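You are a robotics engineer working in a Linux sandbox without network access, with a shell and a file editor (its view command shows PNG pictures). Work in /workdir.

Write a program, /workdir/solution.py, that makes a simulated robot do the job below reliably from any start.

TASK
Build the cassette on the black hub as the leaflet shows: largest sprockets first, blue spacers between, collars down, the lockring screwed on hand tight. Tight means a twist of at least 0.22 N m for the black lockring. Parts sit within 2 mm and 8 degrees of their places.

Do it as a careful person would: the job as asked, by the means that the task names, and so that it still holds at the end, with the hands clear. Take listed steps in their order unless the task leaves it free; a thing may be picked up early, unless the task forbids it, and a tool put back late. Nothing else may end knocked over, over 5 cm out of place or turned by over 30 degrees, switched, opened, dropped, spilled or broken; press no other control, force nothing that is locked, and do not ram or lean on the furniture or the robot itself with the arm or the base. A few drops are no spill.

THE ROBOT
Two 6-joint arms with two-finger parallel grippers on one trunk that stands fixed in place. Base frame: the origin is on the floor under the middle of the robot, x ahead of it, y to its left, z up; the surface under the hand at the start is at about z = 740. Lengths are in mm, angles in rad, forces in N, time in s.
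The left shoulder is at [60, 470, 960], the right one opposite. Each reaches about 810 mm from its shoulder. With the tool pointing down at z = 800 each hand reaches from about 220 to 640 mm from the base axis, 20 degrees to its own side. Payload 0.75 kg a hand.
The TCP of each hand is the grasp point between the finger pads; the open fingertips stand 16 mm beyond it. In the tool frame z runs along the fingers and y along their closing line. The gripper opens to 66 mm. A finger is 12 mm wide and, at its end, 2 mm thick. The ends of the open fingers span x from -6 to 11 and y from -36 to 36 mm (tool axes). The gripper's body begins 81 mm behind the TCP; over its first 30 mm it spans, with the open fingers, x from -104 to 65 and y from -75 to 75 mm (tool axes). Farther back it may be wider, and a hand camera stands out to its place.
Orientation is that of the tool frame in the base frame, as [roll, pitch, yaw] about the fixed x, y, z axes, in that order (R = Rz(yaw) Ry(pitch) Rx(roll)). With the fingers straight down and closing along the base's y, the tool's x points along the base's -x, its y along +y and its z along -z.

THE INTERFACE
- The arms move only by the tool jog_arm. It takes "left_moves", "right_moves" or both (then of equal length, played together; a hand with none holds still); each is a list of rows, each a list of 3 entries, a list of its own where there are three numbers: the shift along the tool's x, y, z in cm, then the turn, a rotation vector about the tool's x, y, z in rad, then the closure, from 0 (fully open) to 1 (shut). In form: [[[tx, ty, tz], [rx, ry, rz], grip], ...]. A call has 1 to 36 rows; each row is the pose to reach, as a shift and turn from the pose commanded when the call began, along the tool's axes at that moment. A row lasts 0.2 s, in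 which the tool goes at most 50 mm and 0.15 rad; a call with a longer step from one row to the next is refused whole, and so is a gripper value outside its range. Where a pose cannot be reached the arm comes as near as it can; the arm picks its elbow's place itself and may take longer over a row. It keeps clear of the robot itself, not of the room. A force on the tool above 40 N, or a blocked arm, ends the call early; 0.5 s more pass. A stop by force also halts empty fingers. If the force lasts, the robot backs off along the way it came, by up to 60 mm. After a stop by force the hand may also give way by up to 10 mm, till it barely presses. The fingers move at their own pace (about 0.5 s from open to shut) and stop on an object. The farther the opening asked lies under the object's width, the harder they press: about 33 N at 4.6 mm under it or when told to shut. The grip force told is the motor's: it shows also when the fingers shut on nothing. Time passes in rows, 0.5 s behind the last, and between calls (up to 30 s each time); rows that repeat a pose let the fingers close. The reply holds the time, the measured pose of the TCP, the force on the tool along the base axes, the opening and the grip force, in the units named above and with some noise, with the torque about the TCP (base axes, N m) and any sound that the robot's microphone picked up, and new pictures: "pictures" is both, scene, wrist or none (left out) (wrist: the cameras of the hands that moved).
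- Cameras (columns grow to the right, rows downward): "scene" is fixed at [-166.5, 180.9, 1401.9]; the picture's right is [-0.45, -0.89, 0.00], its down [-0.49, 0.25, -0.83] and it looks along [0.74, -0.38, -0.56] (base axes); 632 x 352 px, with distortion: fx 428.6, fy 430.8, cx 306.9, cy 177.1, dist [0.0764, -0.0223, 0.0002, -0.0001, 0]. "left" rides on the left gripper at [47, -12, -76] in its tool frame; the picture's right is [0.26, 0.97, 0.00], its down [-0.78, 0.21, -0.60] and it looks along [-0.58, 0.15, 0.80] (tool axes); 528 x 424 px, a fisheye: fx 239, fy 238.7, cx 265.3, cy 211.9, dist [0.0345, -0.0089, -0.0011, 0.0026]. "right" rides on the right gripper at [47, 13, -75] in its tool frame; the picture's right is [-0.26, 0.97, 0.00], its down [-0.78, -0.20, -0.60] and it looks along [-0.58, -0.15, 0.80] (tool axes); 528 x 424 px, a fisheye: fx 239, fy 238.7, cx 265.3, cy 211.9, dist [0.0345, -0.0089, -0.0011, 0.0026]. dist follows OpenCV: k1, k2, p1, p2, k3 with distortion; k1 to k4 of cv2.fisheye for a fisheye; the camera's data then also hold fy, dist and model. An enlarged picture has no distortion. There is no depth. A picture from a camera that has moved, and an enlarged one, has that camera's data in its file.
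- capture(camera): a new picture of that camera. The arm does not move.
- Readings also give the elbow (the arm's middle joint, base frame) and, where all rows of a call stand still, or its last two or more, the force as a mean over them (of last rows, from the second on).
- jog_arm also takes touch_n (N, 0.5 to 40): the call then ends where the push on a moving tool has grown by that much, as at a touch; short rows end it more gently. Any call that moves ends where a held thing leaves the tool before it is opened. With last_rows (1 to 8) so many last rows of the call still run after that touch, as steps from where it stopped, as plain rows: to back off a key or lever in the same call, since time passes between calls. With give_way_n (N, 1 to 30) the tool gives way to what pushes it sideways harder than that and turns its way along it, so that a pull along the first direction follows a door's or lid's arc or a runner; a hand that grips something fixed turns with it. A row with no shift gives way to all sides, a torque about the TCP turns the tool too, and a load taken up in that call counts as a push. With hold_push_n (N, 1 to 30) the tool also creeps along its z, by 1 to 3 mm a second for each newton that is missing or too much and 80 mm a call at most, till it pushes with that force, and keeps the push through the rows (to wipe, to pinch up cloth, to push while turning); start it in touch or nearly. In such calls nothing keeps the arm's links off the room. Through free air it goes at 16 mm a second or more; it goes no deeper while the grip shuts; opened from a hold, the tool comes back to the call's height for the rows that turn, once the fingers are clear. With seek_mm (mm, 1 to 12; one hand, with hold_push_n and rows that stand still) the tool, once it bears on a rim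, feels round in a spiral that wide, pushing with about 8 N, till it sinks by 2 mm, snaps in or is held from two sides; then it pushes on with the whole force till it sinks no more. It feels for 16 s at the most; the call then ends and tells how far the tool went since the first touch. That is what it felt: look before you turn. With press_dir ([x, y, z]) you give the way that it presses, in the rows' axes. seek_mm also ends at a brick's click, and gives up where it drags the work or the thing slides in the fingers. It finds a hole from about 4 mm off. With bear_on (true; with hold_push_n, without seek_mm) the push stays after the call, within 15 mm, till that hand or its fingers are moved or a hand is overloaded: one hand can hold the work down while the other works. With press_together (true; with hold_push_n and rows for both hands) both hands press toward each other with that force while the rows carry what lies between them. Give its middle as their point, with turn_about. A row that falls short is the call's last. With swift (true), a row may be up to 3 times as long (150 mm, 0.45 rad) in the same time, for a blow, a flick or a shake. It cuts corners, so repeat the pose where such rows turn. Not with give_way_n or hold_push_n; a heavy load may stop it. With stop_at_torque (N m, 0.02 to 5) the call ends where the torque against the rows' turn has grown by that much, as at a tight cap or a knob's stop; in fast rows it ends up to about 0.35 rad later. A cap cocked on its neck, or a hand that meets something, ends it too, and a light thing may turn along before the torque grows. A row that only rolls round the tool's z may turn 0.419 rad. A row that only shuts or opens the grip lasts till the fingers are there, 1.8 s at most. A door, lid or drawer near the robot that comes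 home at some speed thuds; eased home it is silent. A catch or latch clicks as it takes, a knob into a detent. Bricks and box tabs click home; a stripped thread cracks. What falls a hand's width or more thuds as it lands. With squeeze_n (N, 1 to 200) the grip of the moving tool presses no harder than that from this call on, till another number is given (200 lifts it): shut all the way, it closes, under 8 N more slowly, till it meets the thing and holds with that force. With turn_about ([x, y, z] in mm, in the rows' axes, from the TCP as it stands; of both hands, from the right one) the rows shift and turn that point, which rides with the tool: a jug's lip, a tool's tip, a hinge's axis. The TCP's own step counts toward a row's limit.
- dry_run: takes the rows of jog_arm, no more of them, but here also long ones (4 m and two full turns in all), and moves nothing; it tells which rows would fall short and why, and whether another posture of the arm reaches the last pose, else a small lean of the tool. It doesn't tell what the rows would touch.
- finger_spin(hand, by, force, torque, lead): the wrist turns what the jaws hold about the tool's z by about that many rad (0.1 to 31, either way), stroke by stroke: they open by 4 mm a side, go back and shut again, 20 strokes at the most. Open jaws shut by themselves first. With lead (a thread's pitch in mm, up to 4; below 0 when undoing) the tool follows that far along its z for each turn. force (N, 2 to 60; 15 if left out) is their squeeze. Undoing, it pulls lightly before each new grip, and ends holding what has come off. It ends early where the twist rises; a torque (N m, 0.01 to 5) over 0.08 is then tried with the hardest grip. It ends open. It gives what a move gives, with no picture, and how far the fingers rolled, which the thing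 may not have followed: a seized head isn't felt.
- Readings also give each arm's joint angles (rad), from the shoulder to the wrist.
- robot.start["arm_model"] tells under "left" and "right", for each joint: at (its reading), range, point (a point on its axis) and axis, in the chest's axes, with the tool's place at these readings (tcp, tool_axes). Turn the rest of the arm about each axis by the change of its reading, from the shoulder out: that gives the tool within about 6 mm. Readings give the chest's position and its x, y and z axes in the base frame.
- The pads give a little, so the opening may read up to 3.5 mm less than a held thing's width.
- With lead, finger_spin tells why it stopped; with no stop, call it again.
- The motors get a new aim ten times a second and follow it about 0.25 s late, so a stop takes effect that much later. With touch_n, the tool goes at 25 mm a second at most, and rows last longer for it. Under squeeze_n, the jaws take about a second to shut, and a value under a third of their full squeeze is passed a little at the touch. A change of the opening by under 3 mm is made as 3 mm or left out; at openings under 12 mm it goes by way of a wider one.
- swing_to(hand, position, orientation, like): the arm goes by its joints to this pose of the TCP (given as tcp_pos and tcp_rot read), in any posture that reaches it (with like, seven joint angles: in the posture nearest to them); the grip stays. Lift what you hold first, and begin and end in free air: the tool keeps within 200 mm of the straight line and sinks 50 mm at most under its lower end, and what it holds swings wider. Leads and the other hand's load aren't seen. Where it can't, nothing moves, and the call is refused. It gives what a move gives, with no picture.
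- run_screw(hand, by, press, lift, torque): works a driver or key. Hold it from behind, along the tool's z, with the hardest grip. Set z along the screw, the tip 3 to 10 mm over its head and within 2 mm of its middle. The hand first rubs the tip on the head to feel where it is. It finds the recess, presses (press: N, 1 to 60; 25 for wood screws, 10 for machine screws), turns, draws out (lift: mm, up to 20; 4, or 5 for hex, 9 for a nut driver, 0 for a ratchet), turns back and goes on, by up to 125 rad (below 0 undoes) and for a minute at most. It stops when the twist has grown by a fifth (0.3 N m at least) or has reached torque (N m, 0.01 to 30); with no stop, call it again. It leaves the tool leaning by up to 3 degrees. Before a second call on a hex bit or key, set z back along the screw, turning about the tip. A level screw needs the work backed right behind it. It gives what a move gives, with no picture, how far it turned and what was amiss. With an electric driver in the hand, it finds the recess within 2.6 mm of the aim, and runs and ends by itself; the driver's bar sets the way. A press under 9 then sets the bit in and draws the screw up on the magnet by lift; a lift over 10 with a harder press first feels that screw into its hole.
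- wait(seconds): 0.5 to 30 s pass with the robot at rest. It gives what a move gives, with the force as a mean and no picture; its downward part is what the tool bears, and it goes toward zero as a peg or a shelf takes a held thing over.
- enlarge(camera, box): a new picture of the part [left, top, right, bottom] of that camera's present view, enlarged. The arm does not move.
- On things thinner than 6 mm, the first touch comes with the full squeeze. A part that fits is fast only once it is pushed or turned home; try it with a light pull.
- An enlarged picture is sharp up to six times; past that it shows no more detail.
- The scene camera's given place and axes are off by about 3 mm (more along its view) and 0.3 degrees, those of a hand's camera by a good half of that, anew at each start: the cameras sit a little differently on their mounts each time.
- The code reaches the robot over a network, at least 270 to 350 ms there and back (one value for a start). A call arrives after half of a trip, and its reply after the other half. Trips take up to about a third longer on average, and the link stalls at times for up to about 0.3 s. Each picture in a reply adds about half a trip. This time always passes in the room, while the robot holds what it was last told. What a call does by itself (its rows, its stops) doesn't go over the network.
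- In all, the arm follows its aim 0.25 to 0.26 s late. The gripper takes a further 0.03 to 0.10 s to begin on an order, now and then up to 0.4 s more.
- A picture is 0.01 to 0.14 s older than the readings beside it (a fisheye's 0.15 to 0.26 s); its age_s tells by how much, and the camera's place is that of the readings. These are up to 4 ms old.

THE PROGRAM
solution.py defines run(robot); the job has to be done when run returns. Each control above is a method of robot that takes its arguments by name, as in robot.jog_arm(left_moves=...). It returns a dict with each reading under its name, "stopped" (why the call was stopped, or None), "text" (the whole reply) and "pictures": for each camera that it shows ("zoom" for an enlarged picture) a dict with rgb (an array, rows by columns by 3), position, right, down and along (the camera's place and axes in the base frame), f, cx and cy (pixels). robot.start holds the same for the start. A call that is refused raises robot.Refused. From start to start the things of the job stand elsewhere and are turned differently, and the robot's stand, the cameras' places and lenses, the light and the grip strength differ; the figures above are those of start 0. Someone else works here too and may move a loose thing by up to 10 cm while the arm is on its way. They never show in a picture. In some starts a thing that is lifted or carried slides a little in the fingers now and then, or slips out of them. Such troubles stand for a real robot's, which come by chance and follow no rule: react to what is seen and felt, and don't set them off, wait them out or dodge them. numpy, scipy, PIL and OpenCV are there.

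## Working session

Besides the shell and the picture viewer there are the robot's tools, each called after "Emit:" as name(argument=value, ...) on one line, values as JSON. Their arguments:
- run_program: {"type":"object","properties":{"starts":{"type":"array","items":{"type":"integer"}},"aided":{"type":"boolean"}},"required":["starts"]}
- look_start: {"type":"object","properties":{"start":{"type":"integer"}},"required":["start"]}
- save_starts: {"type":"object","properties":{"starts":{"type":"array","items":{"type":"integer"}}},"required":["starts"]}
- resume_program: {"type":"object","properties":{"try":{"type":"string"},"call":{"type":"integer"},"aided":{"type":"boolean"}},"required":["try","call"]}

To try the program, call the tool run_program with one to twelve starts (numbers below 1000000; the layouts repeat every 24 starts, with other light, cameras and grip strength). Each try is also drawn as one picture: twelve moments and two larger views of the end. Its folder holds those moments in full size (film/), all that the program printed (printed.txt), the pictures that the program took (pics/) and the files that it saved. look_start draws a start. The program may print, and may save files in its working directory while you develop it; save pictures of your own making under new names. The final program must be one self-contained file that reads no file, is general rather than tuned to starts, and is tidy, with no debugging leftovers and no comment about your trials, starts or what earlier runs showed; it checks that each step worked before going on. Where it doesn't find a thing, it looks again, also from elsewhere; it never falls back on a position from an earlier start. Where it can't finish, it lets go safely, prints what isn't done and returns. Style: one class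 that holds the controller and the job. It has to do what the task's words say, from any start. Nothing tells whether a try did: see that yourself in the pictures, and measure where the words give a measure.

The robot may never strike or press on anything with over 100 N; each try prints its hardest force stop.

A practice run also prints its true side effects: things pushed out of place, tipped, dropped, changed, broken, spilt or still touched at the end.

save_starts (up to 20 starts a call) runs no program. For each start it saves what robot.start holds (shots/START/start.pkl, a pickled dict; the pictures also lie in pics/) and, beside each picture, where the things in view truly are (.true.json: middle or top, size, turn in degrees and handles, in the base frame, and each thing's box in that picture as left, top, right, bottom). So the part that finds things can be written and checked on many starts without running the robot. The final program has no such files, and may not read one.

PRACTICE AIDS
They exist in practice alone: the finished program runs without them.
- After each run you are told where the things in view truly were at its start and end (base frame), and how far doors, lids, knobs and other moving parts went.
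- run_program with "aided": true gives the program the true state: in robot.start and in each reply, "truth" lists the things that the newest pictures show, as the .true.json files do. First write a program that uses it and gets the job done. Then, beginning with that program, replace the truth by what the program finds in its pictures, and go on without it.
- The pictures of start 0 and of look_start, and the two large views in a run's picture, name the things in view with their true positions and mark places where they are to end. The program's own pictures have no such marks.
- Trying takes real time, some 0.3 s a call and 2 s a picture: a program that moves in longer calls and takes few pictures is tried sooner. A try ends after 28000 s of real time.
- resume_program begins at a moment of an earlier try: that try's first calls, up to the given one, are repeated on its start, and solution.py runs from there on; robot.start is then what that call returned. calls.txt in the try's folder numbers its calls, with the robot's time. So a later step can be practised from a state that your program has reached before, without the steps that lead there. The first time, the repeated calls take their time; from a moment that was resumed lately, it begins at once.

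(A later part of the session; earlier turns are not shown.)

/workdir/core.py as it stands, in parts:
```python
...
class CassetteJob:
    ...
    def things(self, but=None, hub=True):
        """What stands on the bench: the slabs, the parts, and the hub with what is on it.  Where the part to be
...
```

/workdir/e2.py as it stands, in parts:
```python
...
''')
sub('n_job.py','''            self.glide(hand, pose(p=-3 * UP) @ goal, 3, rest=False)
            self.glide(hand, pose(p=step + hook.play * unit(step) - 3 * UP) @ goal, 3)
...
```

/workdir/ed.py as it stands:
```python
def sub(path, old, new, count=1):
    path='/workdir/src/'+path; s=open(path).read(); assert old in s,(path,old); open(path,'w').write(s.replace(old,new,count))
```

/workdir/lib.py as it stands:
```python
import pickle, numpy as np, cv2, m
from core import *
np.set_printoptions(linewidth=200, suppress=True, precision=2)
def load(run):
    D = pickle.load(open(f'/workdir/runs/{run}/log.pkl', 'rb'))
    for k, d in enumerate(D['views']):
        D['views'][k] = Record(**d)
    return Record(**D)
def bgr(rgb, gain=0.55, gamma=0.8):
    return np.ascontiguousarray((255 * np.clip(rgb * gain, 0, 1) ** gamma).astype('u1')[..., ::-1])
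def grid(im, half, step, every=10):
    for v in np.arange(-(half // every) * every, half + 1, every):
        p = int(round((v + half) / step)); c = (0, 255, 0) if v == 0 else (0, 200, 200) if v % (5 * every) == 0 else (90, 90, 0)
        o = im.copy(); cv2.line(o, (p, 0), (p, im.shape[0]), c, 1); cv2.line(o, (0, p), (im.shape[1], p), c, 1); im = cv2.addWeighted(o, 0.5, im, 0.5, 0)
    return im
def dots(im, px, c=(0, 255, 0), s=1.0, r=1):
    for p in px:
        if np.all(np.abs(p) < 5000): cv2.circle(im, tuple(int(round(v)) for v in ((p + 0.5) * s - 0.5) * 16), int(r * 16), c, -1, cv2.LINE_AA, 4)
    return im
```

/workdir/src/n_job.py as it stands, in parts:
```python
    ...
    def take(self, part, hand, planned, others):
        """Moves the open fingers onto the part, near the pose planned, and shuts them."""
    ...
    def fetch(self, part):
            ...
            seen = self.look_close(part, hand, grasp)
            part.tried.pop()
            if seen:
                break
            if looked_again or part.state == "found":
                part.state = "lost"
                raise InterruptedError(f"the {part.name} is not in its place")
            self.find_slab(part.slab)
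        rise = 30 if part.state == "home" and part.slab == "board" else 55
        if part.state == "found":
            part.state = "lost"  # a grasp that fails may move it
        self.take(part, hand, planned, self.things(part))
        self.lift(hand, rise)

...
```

```bash
cd /workdir && python3 - <<'EOF'
from ed import sub
sub('n_job.py','''        rise = 30 if part.state == "home" and part.slab == "board" else 55
        if part.state == "found":
            part.state = "lost"  # a grasp that fails may move it
        self.take(part, hand, planned, self.things(part))
''','''        rise, others = 30 if part.state == "home" and part.slab == "board" else 55, self.things(part)
        if part.state == "found":
            part.state = "lost"  # a grasp that fails may move it
        self.take(part, hand, planned, others)
''')
EOF
for s in 12 21 7 3; do echo == $s; python3 dv.py 045_start$s | awk '/as planned/{n++} n<2{print}' | cut -c1-200; done
```

```text
== 12
hub [513.29 -98.68 898.39] [-0.26 0.23 1.39] [0. 0. 0.02] 0.76
 grasp left face True 0.0 1.0 0.72 0.37 41.85
 close [ 0.51 -0.38 0.71] [ 1.08 0.45 119.75] 0.5
 take left face True 0.0 1.0 0.73 0.37
 gripped 10.2 22.9 [ 0.4 -0.48 -1.63] [-0.1, 0.1, 0.6]
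## REGAINED sprocket cluster True 136.9
## scatter sprocket cluster [562.06 153.32 854.16] [ 1. -0.02 -0.09]
(1)  spot [562.06 153.32 745. ] [595. 185. 744.64] [-0. -0.01 -1. ] 0.74
 confirm [595.08 185.17 743.78] [ 0. -0. -1.] 0.55
 grasp left wall False 0.0 0.5 0.31 None 1.56
 close [1.27 2.57 0.8 ] [ 0.33 -0.42 -120.07] 0.6
 take left wall False 0.0 0.07 0.08 None
 gripped 46.6 23.0 [0.77 0.03 0.65] [7.2, -7.0, 0.1]
call 66 jog_arm t 185.3 STOP stopped in row 7 (left hand): the held thing left the tool; the commanded pose is now the measured one [] [560.0, 188.5, 794.8] [300.6, -419.5, 1079.9]
TROUBLE the sprocket cluster left the fingers
(1)  spot [592.63 183.81 745. ] [592.69 175.19 744.74] [ 0. 0.01 -1. ] 0.72
 confirm [592.26 175.18 743.28] [ 0. 0. -1.] 0.57
 grasp left bore False 0.0 0.4 0.2 None 0.79
 close [-0.15 -0.04 -0.03] [ -0.03 0.04 120.01] 0.59
TROUBLE there is no room to grip the sprocket cluster as planned
(1)  spot [592.11 175.15 745. ] [592.38 175.5 744.95] [ 0. 0. -1.] 0.75
 confirm [592.55 175.26 743.54] [ 0. 0. -1.] 0.57
 grasp left bore False 0.0 0.4 0.3 None 1.2
 close [0.44 0.57 0.1 ] [ 0.03 -0.15 0. ] 0.56
== 21
hub [ 509.24 -104.06 897.8 ] [-0.49 1.24 0.8 ] [ 0. 0. -0.02] 0.79
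 grasp left face True 0.0 1.0 0.45 0.34 37.56
 close [-0.12 -0.94 0.86] [ 1.08 0.74 119.88] 0.59
 take left face True 0.0 1.0 0.43 0.34
 gripped 10.0 29.2 [ 0.39 0.31 -0.52] [-0.3, -0.7, -0.4]
## REGAINED sprocket cluster True 132.3
## scatter sprocket cluster [562. 83.89 842.04] [ 0.17 -0.93 0.31]
(4)  spot [562. 153.89 745. ] [540.84 146.46 750.04] [0.09 0.03 1. ] 0.63
 confirm [541.98 146.62 750.23] [0.08 0.03 1. ] 0.57
 grasp left bore False 0.0 0.4 0.41 None 1.66
 close [ 1.25 -0.11 -0.59] [-0.21 -0.22 0.09] 0.55
 take left bore False 0.0 0.4 0.42 None
 gripped 20.6 0.0 [1.13 0.11 0.08] [2.5, -1.4, -0.5]
 meeting right face True 1.0 0.93 None 0.2 [ 55.55 39.59 54.19 12.06 79.39 137.92]
 close [-1.96 0.15 1.08] [ -0.04 -0.36 120.12] 0.54
 take right face True 0.0 1.0 0.89 None
 gripped 10.4 28.9 [-0.01 -0.81 0.55] [3.1, 1.3, 0.5]
 meeting left face True 1.0 0.47 0.34 0.41 [ 38.88 26.4 89.11 54.41 64.76 -122.69]
 close [-2.48 -0.2 -0.32] [ 0.37 0.25 119.9 ] 0.6
 take left face True 0.0 1.0 0.47 0.34
 gripped 10.2 29.3 [-1.42 -0.51 1.59] [0.1, -2.0, 0.7]
## REGAINED sprocket cluster True 286.4
## scatter sprocket cluster [578.62 161.39 848.37] [ 0.9 -0.1 0.42]
(2)  spot [508.62 161.39 745. ] [524.86 171.4 750.37] [0.09 0.03 1. ] 0.6
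 confirm [525.23 171.92 750.63] [0.09 0.03 1. ] 0.6
 grasp left bore False 0.0 0.4 0.55 None 2.19
 close [-0.79 0.2 -0.42] [ 0.29 -0.08 0.08] 0.56
 take left bore False 0.0 0.4 0.55 None
 gripped 22.4 0.0 [ 0.51 0.65 -2.38] [2.6, -2.5, -0.8]
 meeting right face True 1.0 0.89 0.33 0.2 [55.89 42.93 47.25 10.7 84.67 29.07]
 close [-0.14 0.79 -0.03] [ 0.32 0.48 121.9 ] 0.55
 take right face True 0.0 1.0 0.9 -1.0
TROUBLE the sprocket cluster left the fingers
call 150 heard thud
(1)  spot [340.04 -18.04 745. ] [371.32 -25.91 745.4 ] [-0. 0. -1.] 0.74
 confirm [370.83 -25.95 745.13] [-0. -0. -1.] 0.6
 grasp right wall False 0.0 0.5 0.65 None 6.46
 close [0.47 0.38 0.26] [ 0.02 0.05 -119.98] 0.61
 take right wall False 0.0 0.5 0.64 None
 gripped 46.2 29.5 [-0.66 0.28 -0.55] [2.8, 4.8, -0.8]
 meeting left face True 1.0 0.7 0.34 0.43 [ 61.87 18.44 92.35 -4.22 49.96 -64.02]
 close [0.18 1.03 1.03] [ 0.04 -0.06 118.33] 0.58
 take left face True 0.0 1.0 0.63 0.34
 gripped 10.2 29.0 [ 0.77 0.17 -0.27] [1.5, -2.5, 0.1]
## REGAINED sprocket cluster True 476.9
 wide 0.55
 seat [ 0.26 -0.24 0.21] [-0.11 0.02 -0.09] 0.58 hub [ 0.07 -0.51 -0.57] 0.7
## done sprocket cluster call 214 t 543.3 real 568
 grasp right rim True 0.0 1.0 0.86 0.75 88.54
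 close [-0.56 -0.86 -0.26] [-0.04 0.05 0. ] 0.69
 take right rim True 0.0 1.0 0.86 0.75
 gripped 40.4 28.7 [ 0.41 -0.41 -0.24] [4.7, 2.9, 0.2]
## REGAINED first spacer True 568.0
## scatter first spacer [ 564.13 -253.93 791.81] [-0.52 -0.3 0.8 ]
(1)  spot [ 564.13 -253.93 745. ] [ 589.05 -239.1 753.5 ] [0.1 0.01 0.99] 0.54
 confirm [ 592.64 -237.01 740.42] [ 0. -0. 1.] 0.68
 grasp right rim True 2.5 0.5 0.43 0.74 24.79
 close [ 1.15 0.28 -0.09] [-0.04 0.49 0. ] 0.55
TROUBLE there is no room to grip the first spacer as planned
(1)  spot [ 593.58 -236.3 745. ] [ 593.93 -236.83 740.95] [0. 0.01 1. ] 0.72
 confirm [ 592.88 -237.43 740.09] [ 0. -0. 1.] 0.73
 grasp right rim True 2.5 0.5 0.43 0.74 24.7
 close [0.51 1.51 0.27] [-0.22 0.47 -0. ] 0.54
== 7
hub [ 511.28 -102.12 897.75] [-0.63 2.24 0.75] [ 0. 0. -0.07] 0.78
 grasp left face True 0.0 1.0 0.57 0.36 40.23
 close [-0.36 0.03 0.49] [-0.03 0.95 -0.31] 0.58
 take left face True 0.0 1.0 0.59 0.36
 gripped 10.0 33.0 [ 0.31 -0.64 0.1 ] [0.8, 1.5, -0.6]
## REGAINED sprocket cluster True 132.1
## scatter sprocket cluster [579.36 116.82 837.66] [ 0.93 -0.17 0.33]
(82)  confirm [544.1 109.41 791.79] [-0.77 0.37 -0.53] 0.12
(47) CRASH Traceback (most recent call last):
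 File "solution.py", line 2083, in run
 job_steps(job)
 ~~~~~~~~~^^^^^
 File "solution.py", line 2125, in probe
 job.insist(10,regain,job,part)
 ~~~~~~~~~~^^^^^^^^^^^^^^^^^^^^
 File "solution.py", line 2003, in insist
 return step(*arguments)
 File "solution.py", line 2105, in regain
 if part.state=='lost': job.search(part)
 ~~~~~~~~~~^^^^^^
 File "solution.py", line 1451, in search
 for view, rough in self.sightings(part):
 ~~~~~~~~~~~~~~^^^^^^
 File "solution.py", line 1421, in sightings
 view = self.zoom(hand, point + 15 * UP, part.radius + 50)
 File "solution.py", line 2115, in zoom
 if count[0]>130: raise RuntimeError('probe: too many pictures')
 ^^^^^^^^^^^^^^^^^^^^^^^^^^^^^^^^^^^^^^^^^^^^^^
RuntimeError: probe: too many pictures

## end call 210 t 564.0 real 721

== 3
hub [ 507.18 -108.74 896.71] [ 0.09 0.29 -0.29] [ 0. 0. -0.06] 0.76
 grasp left face True 0.0 1.0 0.47 0.33 35.74
 close [-0.75 -0.74 0.87] [ 1.03 0.72 120.05] 0.55
 take left face True 0.0 1.0 0.45 0.33
 gripped 10.0 32.8 [-0.82 -0.71 0.34] [3.8, -6.1, -0.5]
## REGAINED sprocket cluster True 133.4
## scatter sprocket cluster [616.57 146.47 821.76] [ 0.7 0.59 -0.4 ]
(1)  spot [616.57 146.47 745. ] [623.4 138.83 746.39] [-0. 0. -1.] 0.72
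 confirm [623.91 138.98 745.89] [-0. -0. -1.] 0.54
 grasp left bore False 0.0 0.2 0.14 None 0.28
 close [-0.21 0.98 0.32] [ -0.04 -0.01 119.96] 0.56
 take left bore False 0.0 0.2 0.15 None
 gripped 22.9 0.1 [ 0.26 -1.51 -2.59] [4.7, -2.7, -0.1]
 meeting right face True 1.0 0.97 None 0.21 [ 47.72 32.84 114.02 134.66 63.38 116.39]
 close [-1.37 -3.66 -0.36] [ 0.04 -0.45 1.15] 0.46
 take right face True 0.0 1.0 0.94 None
 gripped 10.2 33.0 [-0.03 -0.54 0.5 ] [-2.5, -5.3, 0.6]
 meeting left face True 1.0 0.86 0.33 0.42 [ 48.23 32.55 63.76 23.32 79.63 -103.26]
 close [ 3.59 -1.62 -0.92] [ -0.12 0.56 119.53] 0.48
 take left face True 0.0 1.0 0.86 0.33
 gripped 10.2 33.1 [-0.06 -0.25 0.01] [0.7, 1.4, -0.8]
## REGAINED sprocket cluster True 300.8
## scatter sprocket cluster [568.49 174.18 847.19] [-0.98 0.14 -0.15]
(1)  spot [568.49 174.18 745. ] [607.1 172.26 751.02] [-0.1 -0.01 -0.99] 0.62
 confirm [607.5 172.28 750.71] [-0.1 -0.01 -0.99] 0.59
 grasp left bore False 0.0 0.2 0.27 None 0.53
 close [ 0.88 -0.17 0.36] [ 0.03 0. -120.05] 0.6
 take left bore False 0.0 0.2 0.27 None
 gripped 36.2 0.0 [-4.36 -2.64 -8.47] [-13.0, 6.7, -1.1]
TROUBLE the fingers missed the sprocket cluster
(1)  spot [606.9 172.97 745. ] [605.82 176.02 751.2 ] [-0.1 -0.01 -0.99] 0.71
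 confirm [605.75 175.16 750.4 ] [-0.11 -0.01 -0.99] 0.64
 grasp left bore False 0.0 0.12 0.26 None 0.31
 close [ 0.18 1.31 -0.2 ] [-0.25 -0.03 -0.02] 0.67
 take left bore False 0.0 0.12 0.26 None
 gripped 26.2 0.1 [-2.85 -0.16 -1.81] [5.9, -1.1, -0.5]
 meeting right face True 1.0 0.91 0.33 0.2 [43.74 30.36 89.25 67.55 52.64 -5.92]
 close [-2.97 1.68 -2.01] [ 0.23 -0.05 120.52] 0.55
 take right face True 0.0 1.0 0.91 None
 gripped 10.2 33.6 [-0.3 0.12 -0.19] [-0.2, -0.5, -0.9]
 meeting left face True 1.0 0.71 0.33 0.41 [ 84.71 28.38 106.2 -96.1 66. 57.69]
 close [-0.74 1.19 -0.97] [ -0.23 0.39 120.18] 0.47
 take left face True 0.0 1.0 0.7 0.33
 gripped 10.2 33.1 [ 0.55 -0.98 -0.05] [-1.7, 0.0, 1.3]
## REGAINED sprocket cluster True 504.0
 wide 0.49
 wide 0.51
 seat [-0.13 0.29 0.23] [-0.03 -0.23 0.02] 0.52 hub [ 0.5 0.06 -0.06] 0.7
## done sprocket cluster call 209 t 552.3 real 611
 grasp right rim True 0.0 1.0 0.86 0.78 91.9
 close [-0.66 0.91 -0.01] [-0.12 0.08 0. ] 0.63
 take right rim True 0.0 1.0 0.86 0.78
 gripped 40.4 32.8 [ 0.11 -0.35 -0.65] [3.0, 2.0, 0.4]
## REGAINED first spacer True 573.6
## scatter first spacer [ 627.77 -270.09 797.4 ] [-0.84 -0.37 0.4 ]
(1)  spot [ 627.77 -270.09 745. ] [ 642.89 -257.88 742.16] [0.04 0. 1. ] 0.6
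 confirm [ 644.26 -258.39 738.58] [ 0.01 -0. 1. ] 0.74
 grasp right rim True 2.5 0.5 0.06 0.77 3.48
 close [ 1.5 -0.39 0.42] [0.08 0.03 0. ] 0.43
TROUBLE there is no room to grip the first spacer as planned
(1)  spot [ 644.29 -256.84 745. ] [ 644.68 -257.08 740.36] [ 0.03 -0.04 1. ] 0.71
 confirm [ 643.35 -256.3 741.29] [ 0.03 -0. 1. ] 0.46
 grasp right rim True 2.5 0.25 0.33 0.91 9.68
 close [ 0.48 0.94 -2.24] [ 1.3 0.61 -0. ] 0.56
```

```bash
cd /workdir && python3 - <<'EOF'
import pickle,numpy as np
from lib import *
for run,a,b,h in (('045_start21',128,152,'left'),('045_start21',62,92,'left'),('045_start3',55,85,'left'),('045_start3',140,170,'left')):
    D=pickle.load(open(f'runs/{run}/log.pkl','rb'))
    print(run)
    for n,(name,k,r) in enumerate(D['log'],1):
        if a<=n<=b and 'left_opening' in r:
            mv=k.get('left_moves') or k.get('right_moves')
            print('  ',n,name[:3],'L' if 'left_moves' in k else 'R',len(mv) if mv else '',round(66*(1-mv[-1][2]),1) if mv else '',r['t'],r['left_opening'],r['right_opening'],r['left_ft_force'],r['right_ft_force'])
EOF
python3 show.py 300 plain 045_start7:50-90
```

```text
045_start21
   128 jog L 3 12.0 333.4 12.0 28.4 [-1.0, 0.7, -1.9] [0.2, 0.1, -0.3]
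   129 jog L 3 15.0 334.9 15.0 28.4 [4.1, -1.5, -1.3] [1.2, 0.0, 0.3]
   130 jog L 3 18.0 336.3 17.8 28.4 [-1.3, 0.2, -1.7] [0.2, 0.1, 0.2]
   131 jog L 3 21.0 337.7 18.4 28.4 [3.6, -2.2, -1.1] [0.1, -0.2, -0.7]
   132 jog L 3 24.0 339.2 21.6 28.4 [-1.4, 1.8, -1.2] [-0.1, -0.5, 0.5]
   133 jog L 3 27.0 340.6 22.4 28.4 [2.6, -2.5, -0.8] [0.6, 1.0, 0.0]
   134 jog L 13 27.0 344.0 22.8 28.4 [7.0, -3.9, -2.1] [0.4, -0.7, 0.7]
   135 jog L 12 27.0 349.4 22.8 28.4 [0.8, 0.9, -3.4] [-0.1, 0.0, 0.7]
   136 jog L 11 27.0 352.4 22.8 28.4 [-4.0, 7.5, -7.4] [0.7, 0.1, 0.4]
   137 jog L 2 27.0 353.8 22.8 28.4 [8.2, -11.4, -0.1] [0.1, -0.1, 0.0]
   138 jog R 3 28.4 355.3 22.8 28.4 [8.8, -12.8, 0.8] [-0.2, -0.1, -0.1]
   139 jog R 24 28.4 361.1 22.8 28.4 [6.2, -7.2, -1.5] [-0.6, -9.4, -2.1]
   140 jog R 4 28.4 362.7 22.8 28.4 [4.9, -6.2, -1.2] [0.2, -3.1, -1.8]
   141 jog R 9 28.4 365.3 22.8 28.4 [4.1, -5.0, -1.4] [1.7, 1.7, 0.4]
   143 jog R 13 28.4 370.0 22.8 28.4 [3.3, -4.4, -1.6] [1.0, -2.2, 0.2]
   144 jog R 15 28.4 373.8 22.8 28.4 [2.3, -4.7, -1.8] [0.6, 0.2, 1.0]
   145 jog R 1 28.4 375.1 22.8 28.4 [1.8, -3.7, -1.9] [-1.4, -9.2, 2.0]
   146 jog R 1 28.4 376.0 22.8 28.4 [2.8, -3.0, -1.8] [-0.6, -4.4, -3.1]
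   147 jog R 3 0.0 377.4 26.4 10.2 [2.6, -3.2, -0.7] [0.4, 1.3, -0.5]
   148 jog L 3 26.4 378.9 26.6 10.2 [3.4, -6.0, 2.4] [-0.7, 1.2, -0.7]
   149 jog L 11 26.4 381.9 26.8 10.2 [-9.3, 13.6, -6.6] [-0.1, -0.3, 0.4]
   150 jog R 3 22.2 383.3 26.8 22.2 [-9.4, 13.5, -6.9] [0.3, -0.7, -0.6]
   151 jog R 11 22.2 386.3 26.8 22.2 [-6.3, 10.7, -4.7] [0.4, 3.1, -2.4]
   152 jog L 11 26.4 389.4 26.8 22.2 [4.8, -6.0, 2.3] [0.6, 3.8, -2.0]
045_start21
   63 jog L 3 0.0 171.5 0.0 66.0 [-2.7, 0.9, -0.3] [0.4, 0.1, 0.5]
   64 jog L 4 0.0 173.1 0.0 66.0 [3.0, -1.8, -1.3] [0.5, 0.2, -0.4]
   65 jog L 10 0.0 175.9 0.0 66.0 [-7.7, 6.2, -1.3] [0.0, 0.6, 0.1]
   66 jog L 1 0.0 177.0 0.0 66.0 [-9.3, 5.8, 3.4] [0.8, 0.0, 0.2]
   67 jog L 1 0.0 178.0 0.0 66.0 [-5.9, 4.1, 3.0] [-0.2, -0.6, -0.8]
   68 jog L 1 0.0 179.1 0.0 66.0 [-0.1, 0.5, 2.2] [1.4, 0.5, 0.0]
   69 jog L 1 0.0 180.3 0.0 66.0 [-7.6, 5.0, 2.9] [-1.0, -0.1, 0.4]
   70 jog L 3 12.0 181.7 12.0 66.0 [4.7, -2.7, -1.4] [-0.5, 0.1, -0.1]
   71 jog L 3 15.0 183.1 15.0 66.0 [4.6, -3.0, -1.0] [0.0, 0.3, -0.4]
   72 jog L 3 18.0 184.5 18.0 66.0 [1.4, -1.0, -1.0] [0.0, -0.1, -0.6]
   73 jog L 3 21.0 185.9 20.6 66.0 [3.8, -3.1, -1.7] [0.7, 0.3, 0.3]
   74 jog L 3 24.0 187.3 20.6 66.0 [7.2, -4.2, 0.0] [-0.1, -0.6, -0.3]
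   75 jog L 3 27.0 188.7 20.6 66.0 [2.5, -1.4, -0.5] [-0.2, -0.4, 0.7]
   76 jog L 13 27.0 192.2 20.6 66.0 [1.1, -0.8, -4.4] [0.0, 0.5, 0.6]
   77 jog L 9 27.0 195.4 20.6 66.0 [-5.2, 2.7, -2.4] [0.7, -0.1, 0.5]
   78 jog L 24 27.0 201.0 20.6 66.0 [-1.7, 3.0, -3.4] [0.3, -0.6, -0.3]
   79 jog L 2 27.0 202.2 20.6 66.0 [-0.5, 0.3, -3.4] [0.9, -0.2, -0.9]
   80 jog R 3 28.4 203.6 20.6 28.0 [-0.2, 0.1, -3.9] [-0.9, -0.9, -1.2]
   81 jog R 18 28.4 208.1 20.6 28.0 [-0.2, -0.5, -3.4] [-1.1, 0.9, -0.7]
   83 jog R 11 28.4 212.5 20.6 28.0 [0.3, -0.5, -3.0] [2.1, 1.7, -1.3]
   84 jog R 15 28.4 216.3 20.6 28.0 [0.6, -1.2, -2.8] [4.0, 2.2, -0.6]
   85 jog R 1 28.4 217.3 20.6 28.0 [0.2, -0.6, -2.3] [-4.4, -4.0, 1.4]
   86 jog R 1 28.4 218.4 20.6 28.0 [1.0, -1.9, -2.9] [-0.1, 0.6, -2.8]
   87 jog R 1 28.4 219.4 20.6 28.0 [0.5, -0.9, -3.1] [4.6, 3.6, -2.8]
   88 jog R 3 0.0 220.8 21.8 10.4 [-0.4, -0.4, -2.9] [3.1, 1.3, 0.5]
   89 jog L 3 0.0 222.2 0.0 10.4 [4.5, -7.2, 1.2] [0.3, 1.0, -0.1]
   90 jog L 11 0.0 225.2 0.0 10.4 [9.8, -14.4, 3.7] [1.2, 0.9, 0.3]
   91 jog L 11 0.0 228.3 0.0 10.4 [1.5, -2.4, -1.0] [1.2, 1.3, -0.2]
   92 jog L 23 0.0 233.7 0.0 10.4 [1.9, -2.3, 0.5] [0.4, -0.9, -0.4]
045_start3
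   55 jog L 16 28.4 153.3 28.0 66.0 [2.8, -1.0, -1.8] [1.3, 0.3, -0.3]
   56 jog L 24 28.4 159.1 28.0 66.0 [-2.5, 1.2, -2.5] [1.3, 0.9, -1.0]
   58 jog L 12 28.4 165.3 28.0 66.0 [-9.5, 3.8, -2.1] [1.6, 0.0, 0.0]
   60 jog L 3 36.0 168.0 36.0 66.0 [-6.4, 3.3, -1.1] [1.3, 0.6, 0.3]
   61 jog L 22 36.0 173.4 36.0 66.0 [-5.9, 2.6, -1.6] [0.2, -0.2, 0.0]
   62 jog L 8 36.0 175.8 36.0 66.0 [-12.6, 8.4, -0.6] [1.6, -0.5, -0.6]
   64 jog L 3 0.0 178.0 0.0 66.0 [-6.3, 3.6, 0.7] [0.9, 0.5, 0.2]
   65 jog L 4 0.0 179.7 0.0 66.0 [8.7, -5.2, -0.3] [0.8, 0.1, 0.3]
   66 jog L 10 0.0 182.6 0.0 66.0 [10.1, -5.8, -2.1] [1.1, -0.1, 0.4]
   67 jog L 1 0.0 183.8 0.0 66.0 [-10.2, 6.2, 2.6] [0.4, -0.5, 0.3]
   68 jog L 3 12.0 185.3 12.0 66.0 [-14.7, 7.7, 0.0] [0.3, -0.1, -0.1]
   69 jog L 3 15.0 186.7 15.0 66.0 [8.7, -4.6, -0.5] [0.8, 0.4, -0.4]
   70 jog L 3 18.0 188.2 17.9 66.0 [-13.2, 8.2, -0.3] [0.0, -0.6, 0.2]
   71 jog L 3 21.0 190.5 20.6 66.0 [-4.4, 3.2, -0.3] [0.4, 0.5, 0.2]
   72 jog L 3 24.0 192.8 22.4 66.0 [-13.9, 8.2, -0.9] [0.4, 0.5, -0.6]
   73 jog L 3 27.0 194.2 22.9 66.0 [4.7, -2.7, -0.1] [0.1, 0.2, 0.7]
   74 jog L 13 27.0 197.7 22.9 66.0 [8.3, -4.6, -3.2] [0.8, -1.0, 0.1]
   75 jog L 11 27.0 201.5 22.9 66.0 [7.6, -5.2, -1.1] [-0.2, 0.9, 0.7]
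   76 jog L 24 27.0 207.2 23.0 66.0 [10.7, -8.9, -8.1] [0.3, 0.2, 0.0]
   77 jog L 17 27.0 211.4 23.0 66.0 [0.8, -1.9, -3.0] [0.4, -0.2, -1.0]
   78 jog L 2 27.0 212.7 23.0 66.0 [-0.4, 1.7, -4.4] [0.2, 0.2, 0.3]
   79 jog R 3 28.4 214.1 23.0 28.0 [-0.6, 0.7, -3.6] [1.5, 1.7, 0.7]
   80 jog R 18 28.4 218.7 23.0 28.0 [0.5, 0.9, -3.8] [1.3, -0.7, -0.8]
   82 jog R 13 28.4 223.5 23.0 28.0 [0.6, -0.4, -3.5] [-0.5, -0.4, -1.2]
   83 jog R 15 28.4 227.3 23.0 28.0 [-0.1, 0.1, -3.8] [-0.1, -1.0, -1.1]
   84 jog R 1 28.4 228.4 23.0 28.0 [0.2, 0.5, -4.9] [-0.6, -2.7, 1.9]
   85 jog R 3 0.0 229.8 23.3 10.2 [-0.3, -0.3, -2.4] [-2.5, -5.3, 0.6]
045_start3
   140 jog L 15 12.0 373.9 12.0 28.2 [-5.2, 1.8, -3.8] [1.5, 1.1, 0.0]
   142 jog L 17 12.0 380.8 12.0 28.2 [-7.0, 3.2, -2.7] [0.6, -0.1, -0.3]
   144 jog L 3 36.0 383.5 36.0 28.2 [2.2, -1.4, 1.0] [-0.1, 0.3, -0.2]
   145 jog L 24 36.0 389.4 36.0 28.2 [19.1, -7.1, -5.1] [0.8, 0.5, -0.5]
   146 jog L 5 36.0 391.2 36.0 28.2 [6.6, -2.5, -1.3] [0.4, 0.2, 0.0]
   148 jog L 3 0.0 393.4 0.0 28.2 [10.0, -2.8, -0.8] [0.3, -0.8, -0.3]
   149 jog L 5 0.0 395.3 0.0 28.2 [-2.1, 0.6, -0.1] [-0.1, -0.5, 0.4]
   150 jog L 10 0.0 398.2 0.0 28.2 [10.1, -4.1, -1.5] [-0.1, -0.3, 0.3]
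   151 jog L 1 0.0 399.3 0.0 28.2 [5.0, -1.7, 1.8] [0.0, -0.4, -0.3]
   152 jog L 3 12.0 400.7 11.9 28.2 [12.3, -4.6, -0.8] [0.6, -0.7, 0.1]
   153 jog L 3 15.0 403.0 14.8 28.2 [-2.3, -0.2, -0.1] [-0.2, 0.5, 0.3]
   154 jog L 3 18.0 404.5 16.1 28.2 [5.1, -1.7, -0.3] [-0.5, 0.1, -0.5]
   155 jog L 3 21.0 406.6 20.5 28.2 [-7.5, 1.8, 0.7] [-0.1, 0.4, -0.4]
   156 jog L 3 24.0 408.0 23.8 28.2 [2.8, -0.1, -0.1] [1.1, 0.1, 0.6]
   157 jog L 3 27.0 409.4 25.4 28.2 [5.5, -1.4, -0.9] [0.1, -0.5, -0.3]
   158 jog L 3 30.0 411.3 26.2 28.2 [5.0, -1.5, 1.1] [0.2, -0.2, -0.3]
   159 jog L 3 33.0 413.2 26.2 28.2 [5.9, -1.1, -0.5] [0.8, 0.9, 0.0]
   160 jog L 13 33.0 416.7 26.2 28.2 [-13.0, 4.5, -4.3] [0.5, -0.3, 0.0]
   161 jog L 13 33.0 420.7 26.2 28.2 [6.0, -3.4, -2.2] [0.3, 0.0, 1.2]
   162 jog L 13 33.0 424.1 26.2 28.2 [1.9, -2.6, -3.2] [-0.5, -0.6, -1.7]
   163 jog L 2 33.0 425.4 26.2 28.2 [-1.8, 1.0, -3.1] [0.1, -0.5, -0.1]
   164 jog R 3 28.4 426.9 26.2 28.2 [-0.5, 0.4, -2.5] [-1.7, 0.1, -3.0]
   165 jog R 20 28.4 431.8 26.2 28.2 [0.4, -1.1, -2.6] [0.3, -0.6, -1.5]
   167 jog R 11 28.4 436.0 26.2 28.2 [0.7, 0.4, -2.1] [1.0, 1.6, -1.2]
   168 jog R 15 28.4 439.9 26.2 28.2 [0.3, -0.4, -3.2] [-1.1, -0.6, -0.9]
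   169 jog R 1 28.4 441.0 26.2 28.2 [0.2, -0.6, -3.3] [-1.4, -2.1, 3.2]
   170 jog R 3 0.0 442.4 26.4 10.2 [0.1, -0.7, -3.3] [-0.2, -0.5, -0.9]
31
```

```bash
cd /workdir && ls && wc -l src/*.py && cat build.py
```

```text
a.txt
b.txt
build.py
calls.py
core.py
core_old.py
dbg.py
dev.txt
dv.py
e1.py
e2.py
ed.py
err0.py
err1.py
fake.py
fake2.py
fit0.py
fitg.py
geo.py
hubs.py
lay.py
lib.py
lib0.py
m.py
mont.py
pics
pl.py
runs
shots
show.py
solution.py
src
src_old
src_v10
src_v5
src_v6
src_v7
src_v8
src_v9
start0
t1.py
t2.py
t3.py
t_all.py
t_blk.py
t_col.py
t_conf.py
t_cov.py
t_drag.py
t_far.py
t_flat.py
t_map.py
t_route.py
t_seen.py
t_side.py
t_spot.py
t_spot2.py
t_stand.py
t_thr.py
t_why.py
tab.py
unw.py
v
x1.py
x2.py
x3.py
x4.py
x5.py
x6.py
x7.py
zz_all.py
    20 src/a_head.py
   196 src/b_geom.py
    95 src/c_cam.py
   124 src/d_bench.py
   249 src/e_parts.py
   125 src/e_shape.py
   107 src/f_fit.py
    85 src/g_spot.py
   392 src/m_job.py
   643 src/n_job.py
    53 src/z_dev.py
    42 src/zz_cone.py
    40 src/zz_far.py
    27 src/zz_flat.py
    31 src/zz_probe.py
  2229 total
import glob,sys
parts=sorted(glob.glob('/workdir/src/[a-y]_*.py'))
core=''.join(open(p).read() for p in parts)
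open('/workdir/core.py','w').write(core+'\n\ndef say(*a): pass\ndef keep(*a, **k): pass\ndef mark(*a): pass\n')
if sys.argv[1:]==['final']:
    open('/workdir/solution.py','w').write(''.join(l for l in core.splitlines(True) if not l.rstrip().endswith('# dev')))
elif len(sys.argv)>1:
    open('/workdir/solution.py','w').write(core+''.join(open(p).read() for p in sys.argv[1:]))
```

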